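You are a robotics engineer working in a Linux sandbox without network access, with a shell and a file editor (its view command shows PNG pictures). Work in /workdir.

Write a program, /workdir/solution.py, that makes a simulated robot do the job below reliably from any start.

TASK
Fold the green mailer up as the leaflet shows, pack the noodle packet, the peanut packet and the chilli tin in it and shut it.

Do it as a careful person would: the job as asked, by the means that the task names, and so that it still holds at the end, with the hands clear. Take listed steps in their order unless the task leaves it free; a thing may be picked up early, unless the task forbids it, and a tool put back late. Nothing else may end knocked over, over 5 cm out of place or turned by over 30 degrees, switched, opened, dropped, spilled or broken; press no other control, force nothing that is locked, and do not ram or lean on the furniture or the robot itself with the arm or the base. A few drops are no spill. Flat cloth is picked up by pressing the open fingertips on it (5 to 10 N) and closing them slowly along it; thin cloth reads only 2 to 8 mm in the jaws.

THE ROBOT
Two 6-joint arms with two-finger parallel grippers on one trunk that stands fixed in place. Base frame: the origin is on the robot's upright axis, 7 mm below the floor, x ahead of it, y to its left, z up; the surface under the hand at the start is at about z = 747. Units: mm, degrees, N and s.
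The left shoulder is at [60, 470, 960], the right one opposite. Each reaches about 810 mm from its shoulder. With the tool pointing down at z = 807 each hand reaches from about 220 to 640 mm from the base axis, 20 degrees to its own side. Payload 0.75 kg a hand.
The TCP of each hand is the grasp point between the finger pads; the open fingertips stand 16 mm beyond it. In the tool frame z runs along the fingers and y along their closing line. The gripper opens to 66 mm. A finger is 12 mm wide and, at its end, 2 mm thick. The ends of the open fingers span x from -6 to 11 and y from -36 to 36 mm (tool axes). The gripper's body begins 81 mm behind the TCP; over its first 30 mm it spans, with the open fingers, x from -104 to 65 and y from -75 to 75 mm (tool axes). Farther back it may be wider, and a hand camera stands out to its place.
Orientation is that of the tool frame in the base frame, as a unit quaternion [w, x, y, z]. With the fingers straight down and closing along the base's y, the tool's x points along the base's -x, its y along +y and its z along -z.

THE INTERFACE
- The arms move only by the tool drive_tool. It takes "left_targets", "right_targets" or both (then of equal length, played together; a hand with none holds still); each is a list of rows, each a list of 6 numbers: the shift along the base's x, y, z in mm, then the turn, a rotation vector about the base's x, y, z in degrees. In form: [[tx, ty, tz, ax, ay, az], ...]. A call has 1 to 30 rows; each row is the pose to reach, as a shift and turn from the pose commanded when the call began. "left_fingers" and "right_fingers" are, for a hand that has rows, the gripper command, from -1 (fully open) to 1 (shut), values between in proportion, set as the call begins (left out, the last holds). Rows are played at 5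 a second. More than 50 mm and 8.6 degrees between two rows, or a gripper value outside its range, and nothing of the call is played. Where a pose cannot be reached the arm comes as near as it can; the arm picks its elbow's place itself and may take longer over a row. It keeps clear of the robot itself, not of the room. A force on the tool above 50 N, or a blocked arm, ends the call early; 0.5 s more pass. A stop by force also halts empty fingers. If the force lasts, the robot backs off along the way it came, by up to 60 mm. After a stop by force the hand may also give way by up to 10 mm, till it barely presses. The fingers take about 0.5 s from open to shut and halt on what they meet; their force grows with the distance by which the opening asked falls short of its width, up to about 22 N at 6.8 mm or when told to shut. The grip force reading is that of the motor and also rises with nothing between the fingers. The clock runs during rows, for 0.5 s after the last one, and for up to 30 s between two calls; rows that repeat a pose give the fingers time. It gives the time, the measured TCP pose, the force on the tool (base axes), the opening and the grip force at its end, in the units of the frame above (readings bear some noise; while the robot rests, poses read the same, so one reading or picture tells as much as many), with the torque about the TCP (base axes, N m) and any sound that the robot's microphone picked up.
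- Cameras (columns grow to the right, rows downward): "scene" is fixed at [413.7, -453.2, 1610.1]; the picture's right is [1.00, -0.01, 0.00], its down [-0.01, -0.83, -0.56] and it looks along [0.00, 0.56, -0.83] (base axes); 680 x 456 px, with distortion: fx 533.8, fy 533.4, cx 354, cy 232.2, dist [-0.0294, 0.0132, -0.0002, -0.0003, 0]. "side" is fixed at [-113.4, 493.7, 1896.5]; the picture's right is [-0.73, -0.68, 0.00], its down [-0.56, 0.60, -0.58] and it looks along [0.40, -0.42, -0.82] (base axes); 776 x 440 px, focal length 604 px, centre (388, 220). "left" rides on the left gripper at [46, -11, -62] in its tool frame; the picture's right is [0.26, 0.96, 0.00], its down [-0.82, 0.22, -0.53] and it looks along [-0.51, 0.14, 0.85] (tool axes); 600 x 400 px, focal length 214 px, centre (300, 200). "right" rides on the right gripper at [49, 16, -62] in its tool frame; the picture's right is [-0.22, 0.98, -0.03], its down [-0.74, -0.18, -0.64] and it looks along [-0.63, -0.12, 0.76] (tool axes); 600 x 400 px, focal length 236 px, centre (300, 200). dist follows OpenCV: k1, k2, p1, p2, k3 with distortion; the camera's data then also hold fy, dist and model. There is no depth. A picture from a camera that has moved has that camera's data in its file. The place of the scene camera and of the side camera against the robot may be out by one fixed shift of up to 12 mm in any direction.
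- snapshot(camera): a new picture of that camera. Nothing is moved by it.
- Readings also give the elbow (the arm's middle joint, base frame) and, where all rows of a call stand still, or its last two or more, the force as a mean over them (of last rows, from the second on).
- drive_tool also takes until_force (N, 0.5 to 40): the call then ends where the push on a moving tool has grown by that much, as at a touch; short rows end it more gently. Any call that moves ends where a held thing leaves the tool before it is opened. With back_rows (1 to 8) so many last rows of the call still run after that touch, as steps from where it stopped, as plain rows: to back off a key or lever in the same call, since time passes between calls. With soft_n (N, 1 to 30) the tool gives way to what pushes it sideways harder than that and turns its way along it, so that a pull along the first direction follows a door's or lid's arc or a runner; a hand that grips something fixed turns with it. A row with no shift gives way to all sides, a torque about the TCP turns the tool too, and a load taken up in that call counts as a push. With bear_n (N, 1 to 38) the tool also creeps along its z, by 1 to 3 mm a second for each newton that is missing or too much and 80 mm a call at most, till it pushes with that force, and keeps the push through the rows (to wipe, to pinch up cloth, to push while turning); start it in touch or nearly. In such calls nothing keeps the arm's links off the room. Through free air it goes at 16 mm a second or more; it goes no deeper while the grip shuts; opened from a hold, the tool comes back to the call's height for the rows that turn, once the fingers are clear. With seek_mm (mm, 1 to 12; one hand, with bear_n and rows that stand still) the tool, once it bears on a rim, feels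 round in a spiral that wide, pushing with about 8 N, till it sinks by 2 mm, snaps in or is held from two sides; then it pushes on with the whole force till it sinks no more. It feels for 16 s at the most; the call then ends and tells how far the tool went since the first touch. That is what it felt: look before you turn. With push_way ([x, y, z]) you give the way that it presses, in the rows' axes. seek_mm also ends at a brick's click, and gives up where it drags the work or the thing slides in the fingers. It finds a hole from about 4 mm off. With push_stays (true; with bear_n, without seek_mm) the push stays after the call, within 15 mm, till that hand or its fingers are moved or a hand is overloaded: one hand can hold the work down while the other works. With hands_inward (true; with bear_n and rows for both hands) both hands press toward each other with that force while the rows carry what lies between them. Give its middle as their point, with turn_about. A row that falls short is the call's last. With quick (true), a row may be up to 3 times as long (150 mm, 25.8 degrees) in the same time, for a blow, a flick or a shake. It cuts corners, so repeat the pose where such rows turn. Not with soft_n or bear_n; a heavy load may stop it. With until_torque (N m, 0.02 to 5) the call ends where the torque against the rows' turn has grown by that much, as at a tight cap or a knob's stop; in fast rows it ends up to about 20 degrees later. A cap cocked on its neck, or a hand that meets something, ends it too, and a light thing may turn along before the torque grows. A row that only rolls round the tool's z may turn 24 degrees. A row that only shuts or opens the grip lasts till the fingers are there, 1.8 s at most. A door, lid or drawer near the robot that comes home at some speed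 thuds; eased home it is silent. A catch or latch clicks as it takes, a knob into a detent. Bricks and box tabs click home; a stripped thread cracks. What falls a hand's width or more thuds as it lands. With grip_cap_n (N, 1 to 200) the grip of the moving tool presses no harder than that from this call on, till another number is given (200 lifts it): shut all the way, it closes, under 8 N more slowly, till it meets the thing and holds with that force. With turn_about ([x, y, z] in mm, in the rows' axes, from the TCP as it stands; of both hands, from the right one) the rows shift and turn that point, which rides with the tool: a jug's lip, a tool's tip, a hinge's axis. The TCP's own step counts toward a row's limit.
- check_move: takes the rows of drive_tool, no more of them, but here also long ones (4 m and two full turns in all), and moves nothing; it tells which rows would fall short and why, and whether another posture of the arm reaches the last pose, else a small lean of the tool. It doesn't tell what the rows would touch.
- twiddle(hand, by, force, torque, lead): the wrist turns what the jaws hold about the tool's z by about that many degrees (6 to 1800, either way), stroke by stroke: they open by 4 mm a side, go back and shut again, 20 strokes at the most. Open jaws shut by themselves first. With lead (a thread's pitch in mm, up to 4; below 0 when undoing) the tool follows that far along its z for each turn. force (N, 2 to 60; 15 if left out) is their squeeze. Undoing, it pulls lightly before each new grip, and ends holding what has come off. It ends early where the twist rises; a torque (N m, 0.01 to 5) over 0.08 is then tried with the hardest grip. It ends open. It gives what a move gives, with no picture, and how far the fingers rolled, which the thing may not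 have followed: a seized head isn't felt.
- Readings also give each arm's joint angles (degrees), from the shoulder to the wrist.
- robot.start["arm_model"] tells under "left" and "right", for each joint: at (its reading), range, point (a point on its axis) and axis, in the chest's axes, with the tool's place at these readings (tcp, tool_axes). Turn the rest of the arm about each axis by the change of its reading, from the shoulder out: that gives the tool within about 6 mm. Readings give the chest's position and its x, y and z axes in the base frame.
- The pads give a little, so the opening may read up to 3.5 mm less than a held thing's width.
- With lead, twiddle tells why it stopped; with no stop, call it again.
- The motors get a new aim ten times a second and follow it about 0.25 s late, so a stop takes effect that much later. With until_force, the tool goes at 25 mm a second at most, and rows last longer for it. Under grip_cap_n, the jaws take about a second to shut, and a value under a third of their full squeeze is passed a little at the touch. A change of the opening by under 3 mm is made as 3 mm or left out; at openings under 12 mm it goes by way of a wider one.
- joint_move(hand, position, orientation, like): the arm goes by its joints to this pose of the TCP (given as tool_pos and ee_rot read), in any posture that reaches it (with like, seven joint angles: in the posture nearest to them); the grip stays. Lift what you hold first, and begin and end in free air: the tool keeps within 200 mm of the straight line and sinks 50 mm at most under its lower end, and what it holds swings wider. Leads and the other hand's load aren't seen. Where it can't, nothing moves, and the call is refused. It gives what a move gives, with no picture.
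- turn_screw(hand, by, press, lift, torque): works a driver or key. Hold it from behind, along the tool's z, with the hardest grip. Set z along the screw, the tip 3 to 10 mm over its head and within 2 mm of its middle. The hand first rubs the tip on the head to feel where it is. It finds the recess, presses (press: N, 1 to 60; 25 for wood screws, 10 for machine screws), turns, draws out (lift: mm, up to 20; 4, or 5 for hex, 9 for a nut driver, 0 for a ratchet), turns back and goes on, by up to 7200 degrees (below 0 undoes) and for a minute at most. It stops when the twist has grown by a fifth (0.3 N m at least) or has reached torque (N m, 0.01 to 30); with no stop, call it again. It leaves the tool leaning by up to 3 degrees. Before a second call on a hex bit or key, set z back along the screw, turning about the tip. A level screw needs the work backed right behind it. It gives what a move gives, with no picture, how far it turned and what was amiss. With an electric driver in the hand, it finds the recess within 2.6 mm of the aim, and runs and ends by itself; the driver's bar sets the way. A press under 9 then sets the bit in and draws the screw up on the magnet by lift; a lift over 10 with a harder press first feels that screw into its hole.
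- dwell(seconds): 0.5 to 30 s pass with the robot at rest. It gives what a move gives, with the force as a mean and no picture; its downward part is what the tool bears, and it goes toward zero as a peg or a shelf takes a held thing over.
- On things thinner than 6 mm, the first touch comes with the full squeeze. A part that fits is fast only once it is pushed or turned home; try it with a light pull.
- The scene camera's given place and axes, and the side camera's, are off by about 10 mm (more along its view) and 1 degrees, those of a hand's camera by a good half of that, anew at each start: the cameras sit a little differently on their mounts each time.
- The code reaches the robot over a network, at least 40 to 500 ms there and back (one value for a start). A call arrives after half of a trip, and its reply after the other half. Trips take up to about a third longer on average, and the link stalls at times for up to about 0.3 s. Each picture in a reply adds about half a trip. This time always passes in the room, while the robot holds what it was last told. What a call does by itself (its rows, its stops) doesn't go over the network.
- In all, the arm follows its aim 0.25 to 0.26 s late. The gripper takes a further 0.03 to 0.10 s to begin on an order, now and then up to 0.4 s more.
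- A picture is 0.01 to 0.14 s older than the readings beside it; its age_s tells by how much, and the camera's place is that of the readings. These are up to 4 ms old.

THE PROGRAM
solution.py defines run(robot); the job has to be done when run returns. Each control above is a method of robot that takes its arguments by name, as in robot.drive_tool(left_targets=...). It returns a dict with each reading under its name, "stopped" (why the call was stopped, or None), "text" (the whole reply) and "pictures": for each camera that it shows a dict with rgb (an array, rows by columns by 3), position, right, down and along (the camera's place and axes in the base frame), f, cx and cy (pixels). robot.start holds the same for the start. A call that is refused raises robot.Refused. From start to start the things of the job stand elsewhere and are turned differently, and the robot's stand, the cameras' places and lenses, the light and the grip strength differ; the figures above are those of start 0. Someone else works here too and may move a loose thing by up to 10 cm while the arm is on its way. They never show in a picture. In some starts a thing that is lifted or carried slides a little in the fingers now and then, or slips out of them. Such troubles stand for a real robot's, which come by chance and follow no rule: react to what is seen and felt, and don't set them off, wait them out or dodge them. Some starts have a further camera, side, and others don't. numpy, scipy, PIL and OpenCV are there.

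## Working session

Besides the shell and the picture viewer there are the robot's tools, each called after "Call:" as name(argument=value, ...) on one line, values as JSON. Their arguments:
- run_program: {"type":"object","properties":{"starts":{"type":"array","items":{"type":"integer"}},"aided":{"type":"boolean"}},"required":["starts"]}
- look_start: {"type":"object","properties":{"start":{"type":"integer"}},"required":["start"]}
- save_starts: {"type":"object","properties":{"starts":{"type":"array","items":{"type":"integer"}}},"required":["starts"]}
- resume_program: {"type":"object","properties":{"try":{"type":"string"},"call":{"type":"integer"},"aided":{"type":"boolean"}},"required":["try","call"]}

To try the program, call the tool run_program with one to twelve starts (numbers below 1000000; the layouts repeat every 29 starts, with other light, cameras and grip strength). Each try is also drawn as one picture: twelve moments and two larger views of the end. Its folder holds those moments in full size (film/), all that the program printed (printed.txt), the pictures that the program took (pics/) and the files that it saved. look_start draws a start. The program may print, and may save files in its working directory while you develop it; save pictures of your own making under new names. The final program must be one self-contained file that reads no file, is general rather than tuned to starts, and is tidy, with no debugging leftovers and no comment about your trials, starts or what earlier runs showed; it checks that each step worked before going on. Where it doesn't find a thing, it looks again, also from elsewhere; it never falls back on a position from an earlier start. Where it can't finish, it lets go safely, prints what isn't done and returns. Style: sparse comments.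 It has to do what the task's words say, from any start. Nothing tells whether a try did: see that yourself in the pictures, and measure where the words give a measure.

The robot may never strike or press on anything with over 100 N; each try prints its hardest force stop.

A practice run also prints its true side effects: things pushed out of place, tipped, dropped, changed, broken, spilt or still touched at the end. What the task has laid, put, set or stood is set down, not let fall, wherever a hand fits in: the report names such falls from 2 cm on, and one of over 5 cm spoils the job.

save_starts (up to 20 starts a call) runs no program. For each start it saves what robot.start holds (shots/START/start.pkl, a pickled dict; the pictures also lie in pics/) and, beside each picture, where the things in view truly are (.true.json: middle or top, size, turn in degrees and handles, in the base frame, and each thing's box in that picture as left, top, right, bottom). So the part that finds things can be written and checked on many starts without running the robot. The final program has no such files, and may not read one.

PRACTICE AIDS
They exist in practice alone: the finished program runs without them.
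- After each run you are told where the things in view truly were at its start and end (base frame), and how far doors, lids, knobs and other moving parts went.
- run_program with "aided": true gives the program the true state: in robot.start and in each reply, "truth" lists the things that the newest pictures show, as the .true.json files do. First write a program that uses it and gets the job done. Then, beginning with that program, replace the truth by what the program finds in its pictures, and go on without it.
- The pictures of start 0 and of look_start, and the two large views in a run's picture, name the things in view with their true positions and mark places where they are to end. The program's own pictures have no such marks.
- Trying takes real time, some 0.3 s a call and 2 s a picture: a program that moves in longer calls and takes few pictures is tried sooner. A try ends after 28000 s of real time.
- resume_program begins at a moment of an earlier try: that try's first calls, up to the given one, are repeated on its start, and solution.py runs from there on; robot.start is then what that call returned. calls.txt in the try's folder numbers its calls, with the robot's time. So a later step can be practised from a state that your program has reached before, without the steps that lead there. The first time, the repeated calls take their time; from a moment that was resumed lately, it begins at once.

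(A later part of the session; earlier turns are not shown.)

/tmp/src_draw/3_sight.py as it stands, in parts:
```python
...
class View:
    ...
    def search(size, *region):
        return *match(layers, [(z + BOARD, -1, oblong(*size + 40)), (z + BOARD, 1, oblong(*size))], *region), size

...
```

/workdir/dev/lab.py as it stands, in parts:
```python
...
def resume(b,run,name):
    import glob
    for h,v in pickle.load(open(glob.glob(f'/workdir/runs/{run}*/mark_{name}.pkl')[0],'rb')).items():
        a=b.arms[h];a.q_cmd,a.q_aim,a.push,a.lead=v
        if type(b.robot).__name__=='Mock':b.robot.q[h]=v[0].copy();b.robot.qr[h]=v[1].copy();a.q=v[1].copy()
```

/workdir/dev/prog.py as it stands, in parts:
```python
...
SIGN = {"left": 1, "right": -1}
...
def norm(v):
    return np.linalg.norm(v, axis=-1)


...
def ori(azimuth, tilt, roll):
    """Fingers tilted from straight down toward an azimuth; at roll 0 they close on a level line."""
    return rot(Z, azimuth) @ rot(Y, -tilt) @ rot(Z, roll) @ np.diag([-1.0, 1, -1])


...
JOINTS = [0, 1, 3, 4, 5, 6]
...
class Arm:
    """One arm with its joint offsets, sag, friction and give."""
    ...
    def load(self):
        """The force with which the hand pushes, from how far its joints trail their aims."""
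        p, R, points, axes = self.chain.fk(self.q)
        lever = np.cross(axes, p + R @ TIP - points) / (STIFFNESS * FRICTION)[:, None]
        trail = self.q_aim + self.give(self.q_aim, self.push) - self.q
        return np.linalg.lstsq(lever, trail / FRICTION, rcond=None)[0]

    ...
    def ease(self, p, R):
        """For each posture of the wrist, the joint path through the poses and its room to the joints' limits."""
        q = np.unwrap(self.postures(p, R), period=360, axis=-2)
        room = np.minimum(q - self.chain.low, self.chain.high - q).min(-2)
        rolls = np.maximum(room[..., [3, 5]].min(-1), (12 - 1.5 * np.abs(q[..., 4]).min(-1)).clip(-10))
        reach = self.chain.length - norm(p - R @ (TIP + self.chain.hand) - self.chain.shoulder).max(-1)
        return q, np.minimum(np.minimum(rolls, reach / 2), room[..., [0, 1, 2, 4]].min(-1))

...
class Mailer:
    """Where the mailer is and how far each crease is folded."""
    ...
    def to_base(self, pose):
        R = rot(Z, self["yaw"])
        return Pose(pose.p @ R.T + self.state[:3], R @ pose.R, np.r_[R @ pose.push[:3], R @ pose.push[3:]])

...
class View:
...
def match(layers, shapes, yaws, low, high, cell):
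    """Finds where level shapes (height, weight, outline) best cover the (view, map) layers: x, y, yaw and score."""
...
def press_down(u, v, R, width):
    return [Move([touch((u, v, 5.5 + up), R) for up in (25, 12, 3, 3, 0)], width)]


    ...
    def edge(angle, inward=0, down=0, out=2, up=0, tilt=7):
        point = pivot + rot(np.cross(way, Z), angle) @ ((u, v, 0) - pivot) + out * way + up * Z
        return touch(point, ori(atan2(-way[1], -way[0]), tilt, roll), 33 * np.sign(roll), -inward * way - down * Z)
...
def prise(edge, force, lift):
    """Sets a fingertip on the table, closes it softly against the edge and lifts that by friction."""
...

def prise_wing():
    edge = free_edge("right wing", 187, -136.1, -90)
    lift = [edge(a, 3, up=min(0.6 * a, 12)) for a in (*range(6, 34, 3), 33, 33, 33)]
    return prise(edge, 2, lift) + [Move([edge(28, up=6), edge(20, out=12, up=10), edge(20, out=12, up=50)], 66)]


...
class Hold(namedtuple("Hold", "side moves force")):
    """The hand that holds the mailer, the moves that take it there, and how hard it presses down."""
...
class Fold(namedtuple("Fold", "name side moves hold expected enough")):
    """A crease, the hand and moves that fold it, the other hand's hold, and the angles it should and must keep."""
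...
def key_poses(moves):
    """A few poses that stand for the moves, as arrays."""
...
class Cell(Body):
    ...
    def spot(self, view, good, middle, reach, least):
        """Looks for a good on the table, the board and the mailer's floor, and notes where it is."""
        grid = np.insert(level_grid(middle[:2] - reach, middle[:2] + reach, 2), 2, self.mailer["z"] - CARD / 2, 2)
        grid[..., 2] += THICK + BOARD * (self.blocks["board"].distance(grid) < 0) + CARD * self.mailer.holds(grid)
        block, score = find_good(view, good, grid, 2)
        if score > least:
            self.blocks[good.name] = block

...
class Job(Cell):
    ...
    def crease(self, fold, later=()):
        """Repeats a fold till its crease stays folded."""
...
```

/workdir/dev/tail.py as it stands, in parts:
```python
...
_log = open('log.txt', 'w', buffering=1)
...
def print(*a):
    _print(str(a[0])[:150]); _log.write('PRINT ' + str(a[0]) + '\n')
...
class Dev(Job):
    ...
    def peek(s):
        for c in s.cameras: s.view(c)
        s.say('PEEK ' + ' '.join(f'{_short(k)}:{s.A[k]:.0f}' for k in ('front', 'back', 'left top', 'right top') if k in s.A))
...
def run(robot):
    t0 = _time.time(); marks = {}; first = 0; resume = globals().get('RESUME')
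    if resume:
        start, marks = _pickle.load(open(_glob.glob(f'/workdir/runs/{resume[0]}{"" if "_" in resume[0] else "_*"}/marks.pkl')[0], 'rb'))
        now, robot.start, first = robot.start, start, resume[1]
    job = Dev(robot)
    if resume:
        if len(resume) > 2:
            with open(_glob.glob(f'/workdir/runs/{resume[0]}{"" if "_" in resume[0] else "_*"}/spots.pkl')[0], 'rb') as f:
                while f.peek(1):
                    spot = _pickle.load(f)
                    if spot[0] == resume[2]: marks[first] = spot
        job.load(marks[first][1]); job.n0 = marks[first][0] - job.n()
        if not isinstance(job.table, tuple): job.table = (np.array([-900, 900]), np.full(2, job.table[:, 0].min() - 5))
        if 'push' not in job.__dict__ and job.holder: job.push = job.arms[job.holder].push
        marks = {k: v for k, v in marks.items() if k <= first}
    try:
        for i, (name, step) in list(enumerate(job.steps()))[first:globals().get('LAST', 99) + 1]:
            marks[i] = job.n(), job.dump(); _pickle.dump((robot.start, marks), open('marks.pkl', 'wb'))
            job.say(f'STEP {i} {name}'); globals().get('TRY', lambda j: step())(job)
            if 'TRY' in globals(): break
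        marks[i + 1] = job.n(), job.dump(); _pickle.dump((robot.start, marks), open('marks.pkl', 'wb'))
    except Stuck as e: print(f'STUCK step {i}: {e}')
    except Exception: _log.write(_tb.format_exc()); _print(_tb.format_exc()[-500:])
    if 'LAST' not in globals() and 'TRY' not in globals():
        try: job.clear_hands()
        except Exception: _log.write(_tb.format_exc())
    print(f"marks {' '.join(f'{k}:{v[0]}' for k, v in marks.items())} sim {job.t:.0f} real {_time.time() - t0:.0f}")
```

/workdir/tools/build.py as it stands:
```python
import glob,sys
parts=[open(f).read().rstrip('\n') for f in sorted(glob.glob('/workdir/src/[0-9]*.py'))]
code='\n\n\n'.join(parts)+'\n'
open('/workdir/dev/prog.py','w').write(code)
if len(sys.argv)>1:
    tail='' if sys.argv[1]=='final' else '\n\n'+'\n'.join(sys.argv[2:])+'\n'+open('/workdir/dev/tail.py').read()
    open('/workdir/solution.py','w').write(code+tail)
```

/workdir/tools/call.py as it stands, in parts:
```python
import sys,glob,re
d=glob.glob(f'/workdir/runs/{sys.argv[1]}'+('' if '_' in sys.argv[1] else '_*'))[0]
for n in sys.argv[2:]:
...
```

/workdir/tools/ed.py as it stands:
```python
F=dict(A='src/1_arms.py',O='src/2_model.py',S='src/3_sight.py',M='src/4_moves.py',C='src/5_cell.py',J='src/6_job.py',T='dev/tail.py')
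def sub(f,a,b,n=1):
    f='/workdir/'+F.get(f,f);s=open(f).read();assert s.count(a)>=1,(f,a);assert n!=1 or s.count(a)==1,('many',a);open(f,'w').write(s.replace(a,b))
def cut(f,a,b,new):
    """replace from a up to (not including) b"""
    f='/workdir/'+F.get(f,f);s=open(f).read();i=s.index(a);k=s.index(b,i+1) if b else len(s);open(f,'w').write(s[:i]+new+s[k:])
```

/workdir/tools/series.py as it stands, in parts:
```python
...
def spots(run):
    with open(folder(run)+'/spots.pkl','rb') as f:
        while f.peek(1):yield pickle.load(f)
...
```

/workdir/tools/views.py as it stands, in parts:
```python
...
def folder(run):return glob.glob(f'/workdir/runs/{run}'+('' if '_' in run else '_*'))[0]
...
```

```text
truly, at the end (base frame, mm): green mailer middle [370.0, -105.0, 742.0], turned -86.0 degrees; noodle packet middle [286.0, 214.0, 757.0], turned 95.0 degrees; green mailer inside top [374.0, -104.0, 744.0], turned -86.0 degrees; peanut packet middle [379.0, 185.0, 757.0], turned -117.0 degrees; chilli tin middle [454.0, 208.0, 756.0], turned -178.0 degrees; napkin middle [476.0, 415.0, 757.0], its own corners [[508.0, 458.0, 759.0], [568.0, 333.0, 750.0], [421.0, 359.0, 741.0], [383.0, 502.0, 741.0]], 25% lying open; green mailer right inner wall middle [384.0, -298.0, 749.0], turned to -0.0 degrees (shut 90.0, open 0.0); green mailer right lid wing middle [451.0, -203.0, 860.0], turned to 17.5 degrees (shut 90.0, open 0.0); green mailer right wall top middle [382.0, -264.0, 747.0], turned to -0.0 degrees (shut 90.0, open 0.0); green mailer right outer wall middle [379.0, -229.0, 744.0], turned to 3.9 degrees (shut 90.0, open 0.0); green mailer right front ear middle [343.0, -196.0, 774.0], turned to 91.7 degrees (shut 90.0, open 0.0); small goods board middle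 [376.0, 206.0, 745.0], turned -90.0 degrees; green mailer right back ear middle [412.0, -191.0, 775.0], turned to 90.4 degrees (shut 90.0, open 0.0); green mailer tuck flap middle [473.0, -97.0, 937.0], turned to -0.0 degrees (shut 90.0, open 0.0); green mailer lid middle [450.0, -99.0, 857.0], turned to -8.0 degrees (shut 90.0, open 0.0); green mailer front wall middle [311.0, -109.0, 773.0], turned to 85.4 degrees (shut 90.0, open 0.0)
truly, parts that move: green mailer left outer wall turns from 90 (shut) to 0 (open) degrees: -0 at the start, -0.1 to 90.9 on the way, 49.7 at the end; green mailer left wall top turns from 90 (shut) to 0 (open) degrees: 0 at the start, 0 to 61 on the way, 34.4 at the end; green mailer left back ear turns from 90 (shut) to 0 (open) degrees: 0 at the start, -24.5 to 172 on the way, 91.7 at the end; green mailer left front ear turns from 90 (shut) to 0 (open) degrees: -0 at the start, -70.9 to 172 on the way, 89.5 at the end; green mailer front wall turns from 90 (shut) to 0 (open) degrees: 0 at the start, 0 to 160.5 on the way, 85.4 at the end; green mailer back wall turns from 90 (shut) to 0 (open) degrees: -0 at the start, -0 to 92.5 on the way, 81.9 at the end; green mailer left inner wall turns from 90 (shut) to 0 (open) degrees: 0 at the start, 0 to 130.2 on the way, 75 at the end; green mailer left lid wing turns from 90 (shut) to 0 (open) degrees: 0 at the start, -5.2 to 0 on the way, -1.4 at the end
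folding the right wing: the left arm has no free way
folding the right wing: the fingers lost their hold
locking the left side: the tabs did not click
locking the left side: the tabs did not click
locking the left side: the tabs did not click
locking the left side: the tabs did not click
STUCK step 4: the left side does not lock
marks 0:0 1:60 2:170 3:210 4:305 sim 995 real 1878

start 28: the program ran to its end; ended at 1051 s after 595 calls; force stops 0; side effects: none; picture: runs/154_start28/film.png
truly, at the start (base frame, mm): green mailer middle [452.0, -203.0, 747.0], turned -127.0 degrees; noodle packet middle [480.0, 137.0, 762.0], turned -133.0 degrees; green mailer inside top [455.0, -205.0, 748.0], turned -127.0 degrees; peanut packet middle [571.0, 129.0, 761.0], turned -131.0 degrees; chilli tin middle [640.0, 174.0, 762.0], turned 149.0 degrees; green mailer right front ear middle [313.0, -243.0, 747.0], turned to -0.0 degrees (shut 90.0, open 0.0); green mailer front wall middle [381.0, -150.0, 747.0], turned to 0.0 degrees (shut 90.0, open 0.0); green mailer right outer wall middle [377.0, -303.0, 747.0], turned to -0.0 degrees (shut 90.0, open 0.0); green mailer right wall top middle [356.0, -331.0, 747.0], turned to 0.0 degrees (shut 90.0, open 0.0); green mailer right inner wall middle [336.0, -358.0, 747.0], turned to 0.0 degrees (shut 90.0, open 0.0); green mailer right back ear middle [452.0, -347.0, 747.0], turned to 0.0 degrees (shut 90.0, open 0.0); green mailer back wall middle [522.0, -255.0, 747.0], turned to -0.0 degrees (shut 90.0, open 0.0); green mailer left front ear middle [451.0, -59.0, 747.0], turned to -0.0 degrees (shut 90.0, open 0.0); green mailer left outer wall middle [526.0, -102.0, 747.0], turned to -0.0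 degrees (shut 90.0, open 0.0); green mailer left wall top middle [547.0, -74.0, 747.0], turned to 0.0 degrees (shut 90.0, open 0.0); green mailer left back ear middle [590.0, -162.0, 747.0], turned to 0.0 degrees (shut 90.0, open 0.0)
truly, at the end (base frame, mm): green mailer middle [394.0, -106.0, 747.0], turned -94.0 degrees; noodle packet middle [480.0, 137.0, 762.0], turned -133.0 degrees; green mailer inside top [398.0, -106.0, 748.0], turned -94.0 degrees; peanut packet middle [571.0, 129.0, 761.0], turned -131.0 degrees; chilli tin middle [640.0, 174.0, 762.0], turned 149.0 degrees; green mailer right inner wall middle [380.0, -299.0, 753.0], turned to -0.0 degrees (shut 90.0, open 0.0); green mailer right lid wing middle [462.0, -215.0, 864.0], turned to 16.8 degrees (shut 90.0, open 0.0); green mailer right wall top middle [383.0, -265.0, 751.0], turned to -0.0 degrees (shut 90.0, open 0.0); green mailer right outer wall middle [385.0, -230.0, 749.0], turned to 3.3 degrees (shut 90.0, open 0.0); green mailer right front ear middle [352.0, -192.0, 780.0], turned to 91.6 degrees (shut 90.0, open 0.0); green mailer right back ear middle [425.0, -197.0, 781.0], turned to 91.0 degrees (shut 90.0, open 0.0); green mailer tuck flap middle [495.0, -113.0, 942.0], turned to 0.0 degrees (shut 90.0, open 0.0); green mailer lid middle [475.0, -111.0, 862.0], turned to -3.4 degrees (shut 90.0, open 0.0); green mailer front wall middle [334.0, -101.0, 778.0], turned to 82.2 degrees (shut 90.0, open 0.0); green mailer back wall middle [456.0, -110.0, 778.0], turned to 79.3 degrees (shut 90.0, open 0.0); napkin middle [698.0, 334.0, 761.0], its own corners [[734.0, 372.0, 764.0], [780.0, 242.0, 754.0], [637.0, 283.0, 746.0], [615.0, 431.0, 746.0]], 25% lying open
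truly, parts that move: green mailer right front ear turns from 90 (shut) to 0 (open) degrees: -0 at the start, -33.2 to 172 on the way, 91.6 at the end; green mailer front wall turns from 90 (shut) to 0 (open) degrees: 0 at the start, 0 to 151.2 on the way, 82.2 at the end; green mailer right outer wall turns from 90 (shut) to 0 (open) degrees: -0 at the start, -0.8 to 17 on the way, 3.3 at the end; green mailer right wall top turns from 90 (shut) to 0 (open) degrees: 0 at the start, 0 to 0.1 on the way, -0 at the end; green mailer right inner wall turns from 90 (shut) to 0 (open) degrees: 0 at the start, 0 to 0 on the way, -0 at the end; green mailer right back ear turns from 90 (shut) to 0 (open) degrees: 0 at the start, -13.1 to 172 on the way, 91 at the end; green mailer back wall turns from 90 (shut) to 0 (open) degrees: -0 at the start, -0 to 140.8 on the way, 79.3 at the end; green mailer left front ear turns from 90 (shut) to 0 (open) degrees: -0 at the start, -39.2 to 172 on the way, 90.6 at the end
folding the right wing: the fingers lost their hold
folding the front: the right hand was held off its way
folding the front: the right hand was held off its way
locking the left side: the left hand does not reach [403. -33. 777.]
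locking the left side: the tabs did not click
locking the left side: the tabs did not click
locking the left side: the tabs did not click
STUCK step 4: the left side does not lock
marks 0:0 1:46 2:134 3:200 4:380 sim 1050 real 2001
```

```bash
cd /workdir && cat tools/log.py | head -30; python3 tools/log.py 154_start20 50 120 2 | cut -c1-170
```

```text
"""tools/log.py RUN [from] [to] [level]: level 0 = headings, prints and crease looks; 1 = + lines with truth news; 2 = all"""
import sys,glob,re
a=sys.argv[1:]+[None]*3
for d in sorted(glob.glob(f'/workdir/runs/{a[0]}' + ('' if '_' in a[0] else '_*'))):
    lo,hi,lv=int(a[1] or 0),int(a[2] or 9999),int(a[3] or 0);n=0;out=[]
    for l in open(d+'/log.txt'):
        m=re.match(r'#(\d+) \d+s +(.*)',l)
        if m:n=int(m[1]);l=m[2]
        l=l.strip()
        if not lo<=n<=hi:continue
        e=re.search(r'err\((.*?)\)',l);bad=e and max(abs(float(x)) for x in e[1].split(','))>2
        if lv==0:
            if l.startswith('look'):
                k=re.findall(r'\S+:\S+/\S+',l)
                if k or bad:out.append(f"#{n} "+' '.join(k+[e[0]]*bool(bad)))
            elif l.startswith(('PRINT','!','RES')) or not m and not l.startswith(('scene','side','left','right')):out.append(f'#{n} '+l[:130])
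        elif lv==2 or '=' in l or bad or l[0].isupper() or l[0]=='!' or ':' in l or not m:
            out.append(f'{n} '+re.sub(r' (d|err)\(-?[01],-?[01],-?[01],-?[01]\)','',l)[:170])
    print(d.split('/')[-1],(' | ' if lv==0 else '\n').join(out))
154_start20 52 look (325,-50,742,-2) err(-4,-1,5,-0)
53 go1 l(21,386,194) e(-1,0,-1) L(1,0,2) w66
54 spot chilli (519,270,753) 1.40 err(0,8,1,-24)
54 spot peanut (403,308,753) 1.18 err(3,5,1,1)
54 spot noodle (323,282,753) 1.14 err(4,4,1,0)
54 CAL bias 7.2 4.4 0.3 0.5
54 scene -3.3 -8.2 -3.9 -0.4 -0.6 -0.5
54 right 0.7 0.1 -0.1 0.5 -3.5 2.0 4.7 0.5 17.4 0.0 0.1 0.0
54 left -0.8 -0.3 0.5 0.2 -0.6 3.1 -1.5 5.5 13.4 -0.5 0.5 0.2
54 side 17.0 -11.5 -4.3 -0.2 -0.1 -0.9
54 STEP 1 raising the back wall
54 CREASE right wing
55 go1 l(-19,65,32) e(0,-1,1) L(1,-2,-1) w66
58 look (336,-44,737,-2)
59 l(-18,66,7) e(1,0,2) L(-1,2,4) w60
60 l(-18,66,5) e(0,1,-2) L(-5,8,-15) w60
61 l(-18,66,5) e(0,0,-0) L(0,0,-31) w60 F36
64 look (336,-44,737,-2)
65 go1 r(185,-106,45) e(-2,2,1) L(1,0,-0) w66
66 r(187,-109,3) e(0,-1,-1) L(-3,-2,1) w66
67 r(189,-104,8) e(2,1,1) L(0,3,0) w51 M=330,-47,737,-1,0 Rwing=4
68 r(188,-110,3) e(1,-2,-1) L(-3,-1,0) w66 Rwing=1
69 r(181,-101,3) e(-6,4,-1) L(2,3,-5) w54
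70 r(180,-87,47) e(-7,10,1) L(1,1,0) w22 M=332,-47,737,0,0
70 PRINT folding the right wing: the fingers lost their hold
71 r(180,-94,98) e(0,-2,-3) L(-2,-1,2) w66
72 l(-17,65,5) e(1,-1,-0) L(-4,7,-27) w60 F41
74 go2 r(-190,-182,292) e(0,-1,-0) L(0,0,-0) w66
77 look (340,-43,737,1) d(4,0,0,3) Rwing:1/0
79 go2 r(187,-108,46) e(0,0,2) L(-1,-1,0) w66
80 r(186,-108,3) e(-1,-1,-1) L(-1,-1,-1) w66
81 r(187,-104,7) e(0,1,0) L(1,3,0) w48 M=335,-46,737,2,0 Rwing=4
82 r(187,-110,3) e(0,-3,-1) L(-2,0,-0) w66 Rwing=1
83 r(181,-101,2) e(-6,4,-2) L(3,4,-6) w49
84 r(180,-86,46) e(-7,11,0) L(0,0,2) w22 M=337,-45,737,4,0
84 PRINT folding the right wing: the fingers lost their hold
85 r(179,-93,98) e(0,-2,-2) L(-4,-2,5) w66
86 l(-18,64,5) e(0,0,-0) L(5,-9,-33) w60 F43
87 go1 r(-156,-286,316) e(0,0,2) L(4,4,-7) w66
90 look (344,-41,737,5) d(4,3,0,4) Rwing:0/0
92 go2 r(187,-107,46) e(0,0,2) L(0,0,0) w66
93 r(186,-107,3) e(-1,0,-1) L(-2,-1,-1) w66
94 r(181,-91,10) e(-6,14,3) L(3,2,-1) w22 M=340,-43,737,7,0
95 r(189,-112,3) e(2,-4,-1) L(-3,-1,1) w66
96 r(182,-100,3) e(-5,5,-1) L(5,5,-8) w51
97 r(179,-85,44) e(-8,12,-2) L(3,2,-0) w22
97 PRINT folding the right wing: the fingers lost their hold
98 r(180,-91,97) e(0,-1,-2) L(7,4,-5) w66 M=342,-42,737,8,0
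99 l(-18,62,5) e(0,0,-0) L(7,-15,-34) w60 F43
100 go1 r(-181,-153,281) e(1,0,2) L(2,3,-4) w66
103 look (349,-38,737,9) d(5,3,0,4) Rwing:1/1
103 PLACE (355,-40,737,-28)
104 l(-18,60,6) e(0,-1,1) L(1,-2,-3) w60
105 l(-19,69,35) e(-1,0,0) L(1,-3,-3) w60
106 go1 l(66,473,223) e(-1,0,0) L(0,0,0) w60
107 go1 r(67,-209,70) e(0,-2,-0) L(-1,0,2) w66
108 r(-44,-192,69) e(0,-3,-1) L(-2,0,3) w0 M=302,-20,737,-12,0
111 look (309,-17,737,-12) d(-3,-1,0,-0)
112 go1 r(128,128,72) e(-2,2,2) L(3,5,-3) w0
113 r(194,58,67) e(-2,1,-3) L(0,0,0) w0 M=334,-46,737,-31,0
116 look (341,-42,737,-30) d(5,3,0,-0)
117 go1 l(-19,65,32) e(0,-1,2) L(0,0,-3) w60
119 look (341,-42,737,-30)
120 l(-18,65,8) e(1,-1,2) L(-2,1,-1) w60
```

```bash
cd /workdir && cat > tools/prise.py <<'E'
"""tools/prise.py RUN: one line per try at prising the wing"""
import sys,glob,re
for d in sorted(glob.glob(f'/workdir/runs/{sys.argv[1]}'+('' if '_' in sys.argv[1] else '_*'))):
    L=[re.sub(r'^#(\d+) \d+s +',r'\1 ',l.strip()) for l in open(d+'/log.txt')]
    print(d.split('/')[-1],[l[3:] for l in L if 'CAL' in l])
    for i,l in enumerate(L):
        if re.search(r'go\d r\(18\d,-10\d,4\d\)',l):
            look=[x for x in L[:i+2] if 'look' in x][-1]
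            rows=[x for x in L[i+1:i+8] if re.match(r'\d+ r\(',x)][:5]
            f=lambda x:re.sub(r' L\(.*?\)| M=\S+?,\S+?,\S+?,',lambda m:'' if 'L(' in m[0] else ' y',re.sub(r'^\d+ r\(.*?\) ','',x)).replace('Rwing=','W').replace(',0 ',' ')
            print('  ',l.split()[0],look.split()[2],' | '.join(map(f,rows)),'FAIL' if any('PRINT' in x for x in L[i+1:i+8]) else '')
E
python3 tools/prise.py 154
```

```text
154_start16 ['CAL bias -3.3 -1.8 -0.7 0.2']
   66 (328,-210,741,12) e(-1,1,-2) w66 | e(1,-5,-2) w47 W3 | e(-1,0,-2) w66 | e(-1,2,-2) w60 W1 | e(-1,12,1) w41 y13,0 
   101 (328,-206,741,11) e(-1,1,-2) w66 | e(1,-2,-1) w52 W3 | e(-1,-1,-2) w66 | e(-1,2,-2) w57 | e(-3,14,1) w43 y12 W8 
   133 (331,-207,741,12) e(-2,0,-2) w66 | e(0,-3,-2) w49 W12 | e(-1,-2,-2) w66 | e(0,1,-2) w54 | e(-3,6,-2) w22 back=2 W65 FAIL
154_start18 ['CAL bias 1.8 0.1 -0.6 0.7']
   60 (241,-179,736,-11) e(-2,0,-1) w66 | e(0,-2,-0) w57 W4 | e(0,1,-1) w66 W1 | e(0,-1,-1) w58 | e(0,6,3) w20 y-11,0 FAIL
   72 (244,-182,736,-10) e(-1,0,-0) w66 | e(1,-1,0) w54 y-10 W5 | e(0,0,-1) w66 W1 | e(-1,0,-1) w55 | e(-3,5,2) w21 FAIL
   84 (246,-183,736,-8) e(-2,0,-1) w66 | e(3,-1,1) w54 y-8 W5 | e(-1,0,-1) w66 W1 | e(1,0,-1) w53 | e(-1,6,2) w22 y-7,0 FAIL
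   117 (249,-188,736,-6) e(-2,0,-1) w66 | e(1,-2,-1) w51 W4 | e(-1,0,-1) w66 y-5 W1 | e(-1,0,-1) w52 | e(-2,7,1) w24 W16 FAIL
   129 (253,-190,736,-4) e(-1,-1,-1) w66 | e(1,0,2) w39 y-4 W28 | e(-1,0,-1) w66 W18 | e(-2,2,-2) w47 W20 | e(-3,3,0) w20 lid=3 W62 FAIL
154_start20 ['CAL bias 7.2 4.4 0.3 0.5']
   65 (336,-44,737,-2) e(0,-1,-1) w66 | e(2,1,1) w51 y-1 W4 | e(1,-2,-1) w66 W1 | e(-6,4,-1) w54 | e(-7,10,1) w22 y0,0 FAIL
   79 (340,-43,737,1) e(-1,-1,-1) w66 | e(0,1,0) w48 y2 W4 | e(0,-3,-1) w66 W1 | e(-6,4,-2) w49 | e(-7,11,0) w22 y4,0 FAIL
   92 (344,-41,737,5) e(-1,0,-1) w66 | e(-6,14,3) w22 y7,0 | e(2,-4,-1) w66 | e(-5,5,-1) w51 | e(-8,12,-2) w22 FAIL
   126 (341,-42,737,-30) e(0,-1,-1) w65 | e(1,-1,-0) w54 W3 | e(1,-1,-0) w66 W1 | e(-2,-1,-2) w52 | e(-3,5,2) w23 FAIL
   138 (343,-43,737,-29) e(-1,-1,-1) w66 | e(1,0,-1) w54 W3 | e(0,-1,-1) w66 W1 | e(-3,-1,-2) w52 | e(-4,5,2) w23 y-29,0 FAIL
   152 (345,-43,737,-28) e(-1,-1,-1) w66 | e(0,-2,-2) w55 W3 | e(0,-1,-1) w66 | e(0,-3,-2) w52 W0 | e(-4,4,3) w25 FAIL
154_start21 ['CAL bias -4.9 0.0 -1.2 -0.6']
   61 (386,-192,731,6) e(-1,0,0) w66 | e(2,-5,-0) w42 W4 | e(-1,-2,-0) w66 y8 W1 | e(0,5,-0) w58 | e(-3,15,2) w20 y9,0 FAIL
   106 (381,-196,731,12) e(0,1,0) w66 | e(2,-4,2) w42 y14 W4 | e(-1,-4,0) w66 W1 | e(0,1,-1) w45 | e(-4,14,-3) w23 y17,0 FAIL
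   134 (372,-190,731,11) e(-1,0,0) w65 | e(5,-5,1) w37 y13 W4 | e(0,-4,0) w65 W1 | e(-1,-1,-1) w45 | e(-1,2,-4) w45 y14 back=5 W30 lid=2 
154_start22 ['CAL bias -5.2 -2.1 -1.2 -1.1']
   102 (289,-174,731,-23) e(0,-1,-0) w66 | e(1,-2,-1) w57 W3 | e(-1,-1,-0) w66 | e(0,-3,-1) w55 W-0 | e(-1,6,3) w36 W12 
154_start23 ['CAL bias 2.5 0.3 -0.8 0.2']
   76 (362,-210,735,-5) e(0,0,-0) w66 | e(-1,-3,-2) w54 W2 | e(-2,-2,-1) w66 | e(-1,0,-1) w61 | e(-2,4,1) w43 W54 
154_start24 ['CAL bias -1.5 -6.6 -0.7 -0.4']
   63 (327,-178,742,4) e(-2,1,-2) w66 | e(1,-4,-2) w49 W3 | e(-1,-1,-2) w66 W1 | e(-2,3,-2) w60 | e(-3,10,2) w35 
   74 (327,-177,742,4) e(-2,1,-2) w66 | e(0,-2,-2) w49 y6 W4 | e(-2,-2,-2) w66 W1 | e(-3,1,-3) w54 | e(-4,11,1) w22 FAIL
   86 (329,-176,742,6) e(-1,0,-2) w66 | e(3,-2,-0) w46 y8 W4 | e(-2,0,-2) w66 W1 | e(-1,2,-3) w48 | e(-3,11,0) w22 y9,0 FAIL
   98 (333,-174,742,9) e(-2,1,-2) w66 | e(0,-3,-3) w47 | e(-1,-1,-2) w66 | e(-2,3,-2) w58 | e(-2,13,3) w20 y11,0 FAIL
   112 (335,-172,742,10) e(0,0,-2) w66 | e(0,-5,-4) w49 | e(-2,-1,-2) w66 | e(-2,-2,-3) w54 | e(-2,3,-0) w45 y12 W49 
154_start25 ['CAL bias 1.1 2.6 -1.5 0.3']
   94 (298,-115,740,-1) e(-1,-1,-1) w66 | e(1,-1,-1) w57 W3 | e(-2,1,-1) w66 W1 | e(-2,0,-2) w57 | e(-5,9,1) w41 W6 
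   124 (303,-115,740,-1) e(-3,0,-1) w66 | e(0,-1,-1) w54 W10 | e(-4,-3,-1) w66 | e(-2,1,-1) w57 W7 | e(-2,4,0) w24 y0 W61 FAIL
154_start28 ['CAL bias 4.3 3.0 -0.5 0.8']
   69 (386,-203,746,-5) e(-1,0,-1) w66 | e(1,-3,-2) w51 W3 | e(1,0,-1) w66 | e(-1,1,-1) w58 | e(-3,12,3) w38 y-4 W16 
   82 (389,-203,746,-4) e(-1,0,-0) w66 | e(0,0,-1) w45 W22 | e(-2,0,-1) w66 W18 | e(-2,2,-2) w50 | e(-5,6,-3) w21 back=4 W63 FAIL
154_start4 ['CAL bias -5.7 1.6 0.4 -0.3']
   75 (246,-226,744,-3) e(-1,-1,0) w66 | e(0,-3,-1) w57 | e(-1,-1,0) w66 
154_start5 ['CAL bias -1.3 -0.8 -0.0 -0.8']
   70 (333,-211,749,11) e(-1,0,-0) w66 | e(1,-2,-0) w51 W3 | e(-1,-1,-0) w66 W1 | e(0,0,-1) w54 | e(-3,15,0) w41 y13 W3 
   81 (335,-210,749,12) e(-2,1,-0) w66 | e(4,-2,1) w46 y14 W9 | e(-1,-2,-0) w66 W5 | e(-1,5,-1) w58 | e(-1,4,-1) w34 W49 
154_start6 ['CAL bias 2.1 4.6 0.1 0.3']
   62 (365,-129,742,3) e(-2,0,-0) w66 | e(-1,-3,-3) w53 | e(-2,-1,-1) w66 | e(-3,0,-1) w58 | e(-3,4,-2) w48 W50 
```

```bash
cd /workdir && sed -n 1,62p src/2_model.py; cat tools/dry.py | head -60
```

```text
# ---------------------------------------------------------------- the mailer and the room

CARD = 3.2
HALF_U, HALF_V, WALL, LID = 56.5, 93.3, 63.0, 109.2
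PLATFORM_X, PLATFORM_Z = 183, 839
LEAFLET_LEAN = 28
TABLE, BOARD, THICK, CLUTTER = 741, 8.5, 17.5, 30
Panel = namedtuple("Panel", "parent pivot way outline")


def dieline():
    """Each panel with a point on its crease, the way it lies from there and its outline on the flat blank."""
    def across(half):
        return half + [(u, -v) for u, v in half[::-1]]

    panels = {
        "base": (None, 0, U, across([(-56.5, 93.3), (56.5, 93.3)])),
        "front": ("base", 56.5, -U, across([(-56.5, 90.5), (-119.4, 90.5), (-119.4, 11), (-111.6, 8), (-108.6, 2)])),
        "back": ("base", 56.5, U, across([(56.5, 90.5), (119.5, 90.5)])),
        "lid": ("back", 119.5, U, across([(119.5, 83), (229.7, 83)])),
        "tuck": ("lid", 228.7, U, across([(228.7, 77.4), (266, 77.4), (276.5, 74.2), (283, 67.7), (286.3, 58)])),
    }
    ear = [(59.5, 90), (58, 138), (61, 142.1), (101.3, 142.4), (115.9, 117), (117.4, 90)]
    wing = [(122, 82), (124, 93), (132.2, 106.8), (146.6, 121.3), (168.3, 136.1), (203.8, 136.1), (223, 82)]
    for side, s in SIGN.items():
        for name, parent, crease, outline in (
                ("outer", "base", 93.3, [(-58, 93.3), (-58, 157), (58, 157), (58, 93.3)]),
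                ("top", side + " outer", 156.3, [(-53.6, 156.3), (-53.6, 163.2), (53.6, 163.2), (53.6, 156.3)]),
                ("inner", side + " top", 163.2, [(-53.6, 163.2), (-50.7, 224.6), (50.7, 224.6), (53.6, 163.2)]),
                ("front ear", "front", 90, [(-u, v) for u, v in ear]),
                ("back ear", "back", 90, ear),
                ("wing", "lid", 82, wing)):
            panels[f"{side} {name}"] = (parent, crease, s * V, [(u, s * v) for u, v in outline])
    return {name: Panel(parent, crease * way, way, np.c_[outline, np.zeros(len(outline))])
            for name, (parent, crease, way, outline) in panels.items()}


PANELS = dieline()
STATE = ["x", "y", "z", "yaw"] + list(PANELS)[1:]


def lineage(name):
    return [name] + lineage(PANELS[name].parent) if name else STATE[:4]


def edge_samples():
    """Points along the panels' edges: the panel's number, the place, the edge's direction and its outward normal."""
    rows = []
    for i, panel in enumerate(PANELS.values()):
        ends = np.roll(panel.outline, -1, 0)
        up = unit(np.cross(panel.outline, ends).sum(0))
        for a, b in zip(panel.outline, ends):
            n = max(1, int(norm(b - a) / 5))
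            rows += [np.r_[i, a + (b - a) * (k + 0.5) / n, unit(b - a), np.cross(unit(b - a), up)] for k in range(n)]
    rows = np.array(rows)
    return rows[:, 0].astype(int), rows[:, 1:4], rows[:, 4:7], rows[:, 7:]


def face_samples():
    rows = []
    for i, panel in enumerate(PANELS.values()):
        outline = panel.outline[:, :2].astype(np.float32)
"""kinematic dry run of the whole job on saved starts"""
import os;os.environ['OMP_NUM_THREADS']=os.environ['OPENBLAS_NUM_THREADS']='1'
import sys,pickle,time,traceback;sys.path[:0]=['/workdir/tools','/workdir/dev']
import prog
from prog import *
np.set_printoptions(precision=0,suppress=True,linewidth=200)
class Mock:
    class Refused(Exception):pass
    def __init__(s,st):s.start=st
def why(s,tasks,lim=9):
    o=[]
    for i,(h,mv) in enumerate(tasks):
        a=s.arms[h];q,room=a.ease(*s.mailer.to_base(key_poses(mv))[:2]);q=q[room.argmax()];m,r=a.balls(q,mv[0].width)
        if room.max()<lim:
            L=np.minimum(q-a.chain.low,a.chain.high-q).min(0);o.append(f"{i}:{'j%d'%L.argmin() if L.min()<=room.max()+6 else 'far'}{room.max():.0f}")
        for k,b in s.blocks.items():
            g=(b.distance(m)-r).min()
            if g<lim:o.append(f'{i}:{k[:4]}{g:.0f}')
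    for k in('leaflet','board'):
        g=s.blocks[k].distance(s.mailer.cloud()).min()
        if g<lim:o.append(f'card:{k[:4]}{g:.0f}')
    return ' '.join(o)
class Dry(Job):
    t=0;hops=0
    def swing(s,side,q,push=np.zeros(6)):
        a=s.arms[side];s.t+=1.2+np.abs(q-a.q).max()/100;s.hops+=1;a.q=q;a.rest()
    def play(s,paths,widths=None,cap=None):
        s.t+=len(s.rows(paths))*.2+.8;s.clicks+=2
        for h,p in paths.items():
            a=s.arms[h];a.note(a.commands(p)[-1]);a.q=a.q_aim
        for h,w in (widths or {}).items():s.arms[h].width=58 if cap and cap<5 else 42 if cap==5 else max(w,9*(h=='right' or s.mailer.from_base(s.arms[h].pose()).p[2]<60))
    def look(s,*k):s.looks=getattr(s,'looks',0)+1;return []
    def calibrate(s):
        s.first_sight(list(s.first.values()));s.park('left');s.park('right')
        s.seek(GOODS,GOODS);s.survey()
    def nudge(s,place):
        b=s.mailer.state[:4].copy();r=super().nudge(place);m=s.mailer.state
        s.k+=1 if r else .1;m[:4]+=s.rng.normal(size=4)*[1,1,0,.4]*(1.5+.08*apart(m[:4],b))*r;return r
    def carry(s,place,h):s.k+=10*len(h);super().carry(place,h)
    def make_room(s,*t,**k):
        b=s.mailer.state[:4].copy();s.k=0;super().make_room(*t,**k);m=s.mailer.state;w=why(s,t,5)
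        s.out.append((f"{s.k:g}>{m[0]:.0f},{m[1]:.0f},{m[3]:.0f}" if (b!=m[:4]).any() or s.k else '-')+(f'({w})' if w else ''))
    def view(s,name):return None
    def spot(s,view,good,*a):
        t=s.tr[{'c':'tin','p':'peanut','n':'noodle'}[good.name[0]]];s.blocks[good.name]=Block(np.r_[t['centre'][:2],s.mailer['z']+BOARD+THICK/2-1.6],rot(Z,t['yaw']*(good is not TIN)),np.r_[t['size'][:2],THICK]/2)
    def best_grasp(s,good,b):
        g=super().best_grasp(good,b);a=s.arms['left'];q,room=a.ease(np.array([g.p,g.p+75*Z]),np.array([g.R]*2));gap=s.gauge('left')(q[0],2*b.half[1]+14)[1].min((0,1))[1:]
        s.out.append(f"[{good.name[0]} l{np.degrees(np.arcsin(BERTHS[good.name].R[2,0])-np.arcsin(g.R[2,0])):.0f} t{np.degrees(g.R[2,1]):.0f}"+(f" r{room.max():.0f}" if room.max()<6 else '')+(f" {(['arm','card']+list(s.blocks))[gap.argmin()][:4]}{gap.min():.0f}" if gap.min()<2 else '')+']');return g
def one(n):
    j=Dry(Mock(pickle.load(open(f'/workdir/shots/{n}/start.pkl','rb'))));j.tr=pickle.load(open('/workdir/shots/goods.pkl','rb'))[n][3];j.out=[];t0=time.time();prog.print=lambda *a:j.out.append('<'+str(a[0])[:70]+'>')
    try:
        for name,f in j.steps()[:int(os.environ.get("UPTO",99))]:f();j.out.append('/')
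    except Stuck as e:j.out.append(f'STUCK {name}: {e}')
    return f"{n} "+' '.join(j.out)+f" | {j.t:.0f}s {j.hops}h cpu{time.time()-t0:.0f}"
if __name__=='__main__':
    from multiprocessing import Pool
    N=[int(a) for a in sys.argv[1:]] or range(29)
    for r in Pool(2).imap(one,N):print(re.sub(r'\[. l-?\d t-?\d\] |(?<= )- ','',r)[:600],flush=True)
```

```bash
cd /workdir && cat > /tmp/r.py <<'E'
import sys,pickle;sys.path[:0]=['/workdir/tools','/workdir/dev']
from prog import *
import json,glob
st=pickle.load(open('shots/0/start.pkl','rb'));a=Arm(st,'left');r=Arm(st,'right')
print(a.chain.length,a.chain.hand,a.chain.shoulder)
for n in range(29):
    t=[t for f in glob.glob(f'shots/{n}/pics/*scene*.true.json') for t in (lambda j:j if isinstance(j,list) else j.get('things',j))(json.load(open(f))) if t['name']=='green mailer'][0]
    m=Mailer(np.r_[t['centre'],(t['yaw']+270)%360-180])
    o=[]
    for u,v,R in ((-19,66,ori(-79,38,0)),(165,105,ori(-70,38,0)),(165,105,ori(-70,55,0)),(150,100,ori(-70,62,0)),(88,120,ori(-75,55,0))):
        q,room=a.ease(*m.to_base(key_poses(press_down(u,v,R,40)))[:2]);o.append(round(room.max()))
    print(n,np.round(m.state[[0,1,3]]),o)
E
python3 /tmp/r.py
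```

```text
605.9100865696832 [1.32611962e-01 2.51263083e-02 1.99749627e+02] [ 60.1 470.  959.9]
0 [368. -96.  -9.] [25, 2, 5, 7, 17]
1 [ 324. -142.    1.] [25, 14, 15, 15, 23]
2 [346. -75. -18.] [24, -5, -1, 1, 12]
3 [ 305. -159.  -31.] [15, -38, -27, -18, -6]
4 [ 248. -260.   24.] [5, 18, 18, 16, 20]
5 [ 383. -274.   31.] [-12, 5, 9, 8, 12]
6 [ 363. -134.    3.] [23, 10, 12, 12, 20]
7 [ 318. -106.   -4.] [28, 14, 15, 14, 22]
8 [ 435. -279.   -8.] [-26, -75, -58, -49, -27]
9 [ 350. -169.  -23.] [11, -40, -28, -19, -7]
10 [ 339. -109.  -10.] [25, 4, 6, 7, 17]
11 [ 362. -112.   22.] [27, 26, 25, 23, 29]
12 [ 331. -129.    0.] [26, 14, 15, 15, 23]
13 [ 422. -213.  -33.] [-26, -102, -93, -84, -61]
14 [ 352. -160.  -14.] [15, -17, -18, -10, 6]
15 [ 388. -140.  -21.] [12, -39, -28, -19, -8]
16 [ 333. -230.   17.] [10, 11, 13, 12, 18]
17 [ 359. -150.   10.] [21, 14, 15, 14, 22]
18 [ 239. -179.  -12.] [22, 6, 9, 9, 18]
19 [322. -79. -34.] [20, -23, -17, -20, 0]
20 [329. -49.  -2.] [33, 20, 19, 18, 25]
21 [ 397. -257.    9.] [-12, -19, -16, -8, 4]
22 [ 317. -180.  -47.] [-14, -84, -78, -70, -47]
23 [ 381. -203.  -18.] [1, -51, -38, -29, -17]
24 [ 328. -171.    4.] [21, 11, 13, 13, 20]
25 [ 323. -106.   35.] [26, 34, 30, 26, 31]
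26 [ 329. -135.   21.] [25, 26, 25, 22, 28]
27 [ 338. -187.   -4.] [16, -11, 1, 2, 13]
28 [ 452. -203.  -37.] [-39, -118, -111, -102, -80]
```

```bash
cd /workdir && python3 - <<'E'
import sys; sys.path.insert(0,'tools')
from ed import *
cut('T',"    if resume:\n        start, marks","    job = Dev(robot)","""    if resume:
        best = 1e9
        for d in _glob.glob(f'/workdir/runs/{resume[0]}{"" if "_" in resume[0] else "_*"}'):
            with open(d + '/spots.pkl', 'rb') as f:
                while f.peek(1):
                    k = _pickle.load(f)
                    e = sum(norm(k[1][1][h]['q'][1] - np.array(robot.start[h + '_joint angles'])[JOINTS]) + abs(k[1][1][h]['width'][1] - robot.start[h + '_width']) / 5 for h in SIGN) + abs(k[1][0]['t'][1] - robot.start['time_s']) / 10
                    if e <= best: best, folder, spot = e, d, k
        start, marks = _pickle.load(open(folder + '/marks.pkl', 'rb'))
        now, robot.start, first = robot.start, start, resume[1]
        marks[first] = spot; _log.write(f'#{spot[0]} 0s RESUMED {folder[14:]} off {best:.1f}\\n')
""")
cut('T',"        if len(resume) > 2:","        job.load(","")
sub('M','def prise_wing():','def prise_wing(force=2):')
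sub('M','lift = [edge(a, 3, up=min','lift = [edge(a, force + 1, up=min')
sub('M','return prise(edge, 2, lift) +','return prise(edge, force, lift) +')
E
cat > dev/t.py <<'E'
def TRY(j):
    hold = Hold("left", lambda m: press_down(165, 105, ori(-70, 45, 0), 40), 27)
    fold = Fold("right wing", "right", lambda m: prise_wing(4), hold, 24, 15)
    j.crease(fold)
E
python3 tools/build.py dev "RESUME=('154',1)" "$(cat dev/t.py)"; grep -h "STEP 1" runs/154_start{18,20,21,24}/log.txt
```

```text
#49 60s STEP 1 raising the back wall
#54 84s STEP 1 raising the back wall
#47 66s STEP 1 raising the back wall
#51 86s STEP 1 raising the back wall
```

Call:
resume_program(try="154_start20", call=54, aided=true)

```text
start 20: the program ran to its end; ended at 121 s after 22 calls; force stops 0; side effects: kit box left dust is still touched; picture: runs/155_start20/film.png
truly, at the start (base frame, mm): green mailer middle [329.0, -49.0, 737.0], turned -92.0 degrees; noodle packet middle [319.0, 278.0, 752.0], turned -108.0 degrees; green mailer inside top [333.0, -49.0, 739.0], turned -92.0 degrees; peanut packet middle [400.0, 303.0, 752.0], turned -17.0 degrees; chilli tin middle [519.0, 262.0, 752.0], turned -156.0 degrees; small goods board middle [404.0, 285.0, 740.0], turned -91.0 degrees; green mailer left inner wall middle [337.0, 145.0, 737.0], turned to 0.0 degrees (shut 90.0, open 0.0); green mailer back wall middle [417.0, -52.0, 737.0], turned to -0.0 degrees (shut 90.0, open 0.0); green mailer front wall middle [241.0, -45.0, 737.0], turned to 0.0 degrees (shut 90.0, open 0.0); green mailer left wall top middle [335.0, 111.0, 737.0], turned to 0.0 degrees (shut 90.0, open 0.0); green mailer left outer wall middle [334.0, 76.0, 737.0], turned to -0.0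 degrees (shut 90.0, open 0.0); green mailer left back ear middle [420.0, 63.0, 737.0], turned to 0.0 degrees (shut 90.0, open 0.0); green mailer right outer wall middle [324.0, -173.0, 737.0], turned to -0.0 degrees (shut 90.0, open 0.0); green mailer left front ear middle [247.0, 70.0, 737.0], turned to -0.0 degrees (shut 90.0, open 0.0); green mailer right back ear middle [411.0, -167.0, 737.0], turned to 0.0 degrees (shut 90.0, open 0.0); green mailer right front ear middle [238.0, -160.0, 737.0], turned to -0.0 degrees (shut 90.0, open 0.0)
truly, at the end (base frame, mm): green mailer middle [330.0, -49.0, 737.0], turned -92.0 degrees; noodle packet middle [319.0, 278.0, 752.0], turned -108.0 degrees; green mailer inside top [334.0, -49.0, 739.0], turned -92.0 degrees; peanut packet middle [400.0, 303.0, 752.0], turned -17.0 degrees; chilli tin middle [519.0, 262.0, 752.0], turned -156.0 degrees; green mailer left lid wing middle [508.0, 50.0, 737.0], turned to -0.0 degrees (shut 90.0, open 0.0); green mailer left back ear middle [420.0, 63.0, 738.0], turned to 1.4 degrees (shut 90.0, open 0.0); green mailer lid middle [504.0, -55.0, 737.0], turned to 0.1 degrees (shut 90.0, open 0.0); green mailer back wall middle [418.0, -52.0, 737.0], turned to -0.1 degrees (shut 90.0, open 0.0); green mailer tuck flap middle [587.0, -58.0, 737.0], turned to 0.0 degrees (shut 90.0, open 0.0); green mailer left outer wall middle [334.0, 76.0, 738.0], turned to 0.7 degrees (shut 90.0, open 0.0); green mailer left wall top middle [335.0, 111.0, 738.0], turned to -0.0 degrees (shut 90.0, open 0.0); green mailer left inner wall middle [336.0, 145.0, 739.0], turned to -0.0 degrees (shut 90.0, open 0.0); green mailer right lid wing middle [501.0, -156.0, 751.0], turned to 35.1 degrees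 (shut 90.0, open 0.0); green mailer right back ear middle [412.0, -167.0, 737.0], turned to 0.0 degrees (shut 90.0, open 0.0); small goods board middle [404.0, 285.0, 740.0], turned -91.0 degrees
truly, parts that move: green mailer left inner wall turns from 90 (shut) to 0 (open) degrees: 0 at the start, 0 to 0 on the way, -0 at the end; green mailer back wall turns from 90 (shut) to 0 (open) degrees: -0 at the start, -0.1 to -0 on the way, -0.1 at the end; green mailer front wall turns from 90 (shut) to 0 (open) degrees: 0 at the start, 0 to 0 on the way, 0 at the end; green mailer left wall top turns from 90 (shut) to 0 (open) degrees: 0 at the start, 0 to 0 on the way, -0 at the end; green mailer left outer wall turns from 90 (shut) to 0 (open) degrees: -0 at the start, -0 to 0.8 on the way, 0.7 at the end; green mailer left back ear turns from 90 (shut) to 0 (open) degrees: 0 at the start, 0 to 1.4 on the way, 1.4 at the end; green mailer right outer wall turns from 90 (shut) to 0 (open) degrees: -0 at the start, -0 to -0 on the way, -0 at the end; green mailer left front ear turns from 90 (shut) to 0 (open) degrees: -0 at the start, -0 to -0 on the way, -0 at the end
marks 0:0 1:54 2:76 sim 120 real 63
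```

Call:
resume_program(try="154_start18", call=49, aided=true)

```text
start 18: the program ran to its end; ended at 90 s after 21 calls; force stops 0; side effects: kit box left dust is still touched; picture: runs/156_start18/film.png
truly, at the start (base frame, mm): green mailer middle [239.0, -179.0, 737.0], turned -102.0 degrees; noodle packet middle [289.0, 149.0, 753.0], turned 81.0 degrees; green mailer inside top [243.0, -180.0, 739.0], turned -102.0 degrees; peanut packet middle [394.0, 153.0, 752.0], turned -53.0 degrees; chilli tin middle [460.0, 112.0, 753.0], turned 160.0 degrees; small goods board middle [385.0, 134.0, 740.0], turned -99.0 degrees; green mailer lid middle [410.0, -214.0, 737.0], turned to -0.0 degrees (shut 90.0, open 0.0); green mailer back wall middle [325.0, -197.0, 737.0], turned to -0.0 degrees (shut 90.0, open 0.0); green mailer left lid wing middle [431.0, -111.0, 737.0], turned to 0.0 degrees (shut 90.0, open 0.0); green mailer left back ear middle [347.0, -84.0, 737.0], turned to 0.0 degrees (shut 90.0, open 0.0); green mailer tuck flap middle [491.0, -231.0, 737.0], turned to -0.0 degrees (shut 90.0, open 0.0); green mailer left inner wall middle [278.0, 11.0, 737.0], turned to 0.0 degrees (shut 90.0, open 0.0); green mailer right lid wing middle [389.0, -317.0, 737.0], turned to 0.0 degrees (shut 90.0, open 0.0); green mailer right back ear middle [300.0, -309.0, 737.0], turned to 0.0 degrees (shut 90.0, open 0.0); green mailer left wall top middle [271.0, -22.0, 737.0], turned to 0.0 degrees (shut 90.0, open 0.0); green mailer left outer wall middle [264.0, -56.0, 737.0], turned to -0.0 degrees (shut 90.0, open 0.0)
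truly, at the end (base frame, mm): green mailer middle [239.0, -179.0, 738.0], turned -102.0 degrees; noodle packet middle [289.0, 149.0, 753.0], turned 81.0 degrees; green mailer inside top [243.0, -180.0, 739.0], turned -102.0 degrees; peanut packet middle [394.0, 153.0, 752.0], turned -53.0 degrees; chilli tin middle [460.0, 112.0, 753.0], turned 160.0 degrees; green mailer left lid wing middle [432.0, -112.0, 737.0], turned to -0.0 degrees (shut 90.0, open 0.0); green mailer left back ear middle [348.0, -85.0, 738.0], turned to 1.4 degrees (shut 90.0, open 0.0); green mailer lid middle [410.0, -215.0, 737.0], turned to 0.1 degrees (shut 90.0, open 0.0); green mailer back wall middle [326.0, -198.0, 738.0], turned to -0.1 degrees (shut 90.0, open 0.0); green mailer tuck flap middle [491.0, -232.0, 738.0], turned to 0.0 degrees (shut 90.0, open 0.0); green mailer left outer wall middle [265.0, -57.0, 738.0], turned to 0.7 degrees (shut 90.0, open 0.0); green mailer left wall top middle [272.0, -23.0, 738.0], turned to -0.0 degrees (shut 90.0, open 0.0); green mailer left inner wall middle [279.0, 11.0, 739.0], turned to -0.0 degrees (shut 90.0, open 0.0); green mailer right lid wing middle [389.0, -315.0, 749.0], turned to 30.6 degrees (shut 90.0, open 0.0); green mailer right back ear middle [301.0, -310.0, 738.0], turned to -0.0 degrees (shut 90.0, open 0.0); small goods board middle [385.0, 134.0, 740.0], turned -99.0 degrees
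truly, parts that move: green mailer lid turns from 90 (shut) to 0 (open) degrees: -0 at the start, -0 to 0.1 on the way, 0.1 at the end; green mailer back wall turns from 90 (shut) to 0 (open) degrees: -0 at the start, -0.1 to -0 on the way, -0.1 at the end; green mailer left lid wing turns from 90 (shut) to 0 (open) degrees: 0 at the start, 0 to 0 on the way, -0 at the end; green mailer left back ear turns from 90 (shut) to 0 (open) degrees: 0 at the start, 0 to 1.4 on the way, 1.4 at the end; green mailer tuck flap turns from 90 (shut) to 0 (open) degrees: -0 at the start, -0 to -0 on the way, 0 at the end; green mailer left inner wall turns from 90 (shut) to 0 (open) degrees: 0 at the start, 0 to 0 on the way, -0 at the end; green mailer right lid wing turns from 90 (shut) to 0 (open) degrees: 0 at the start, 0 to 66.7 on the way, 30.6 at the end; green mailer right back ear turns from 90 (shut) to 0 (open) degrees: 0 at the start, 0 to 0 on the way, -0 at the end
marks 0:0 1:49 2:70 sim 90 real 57
```

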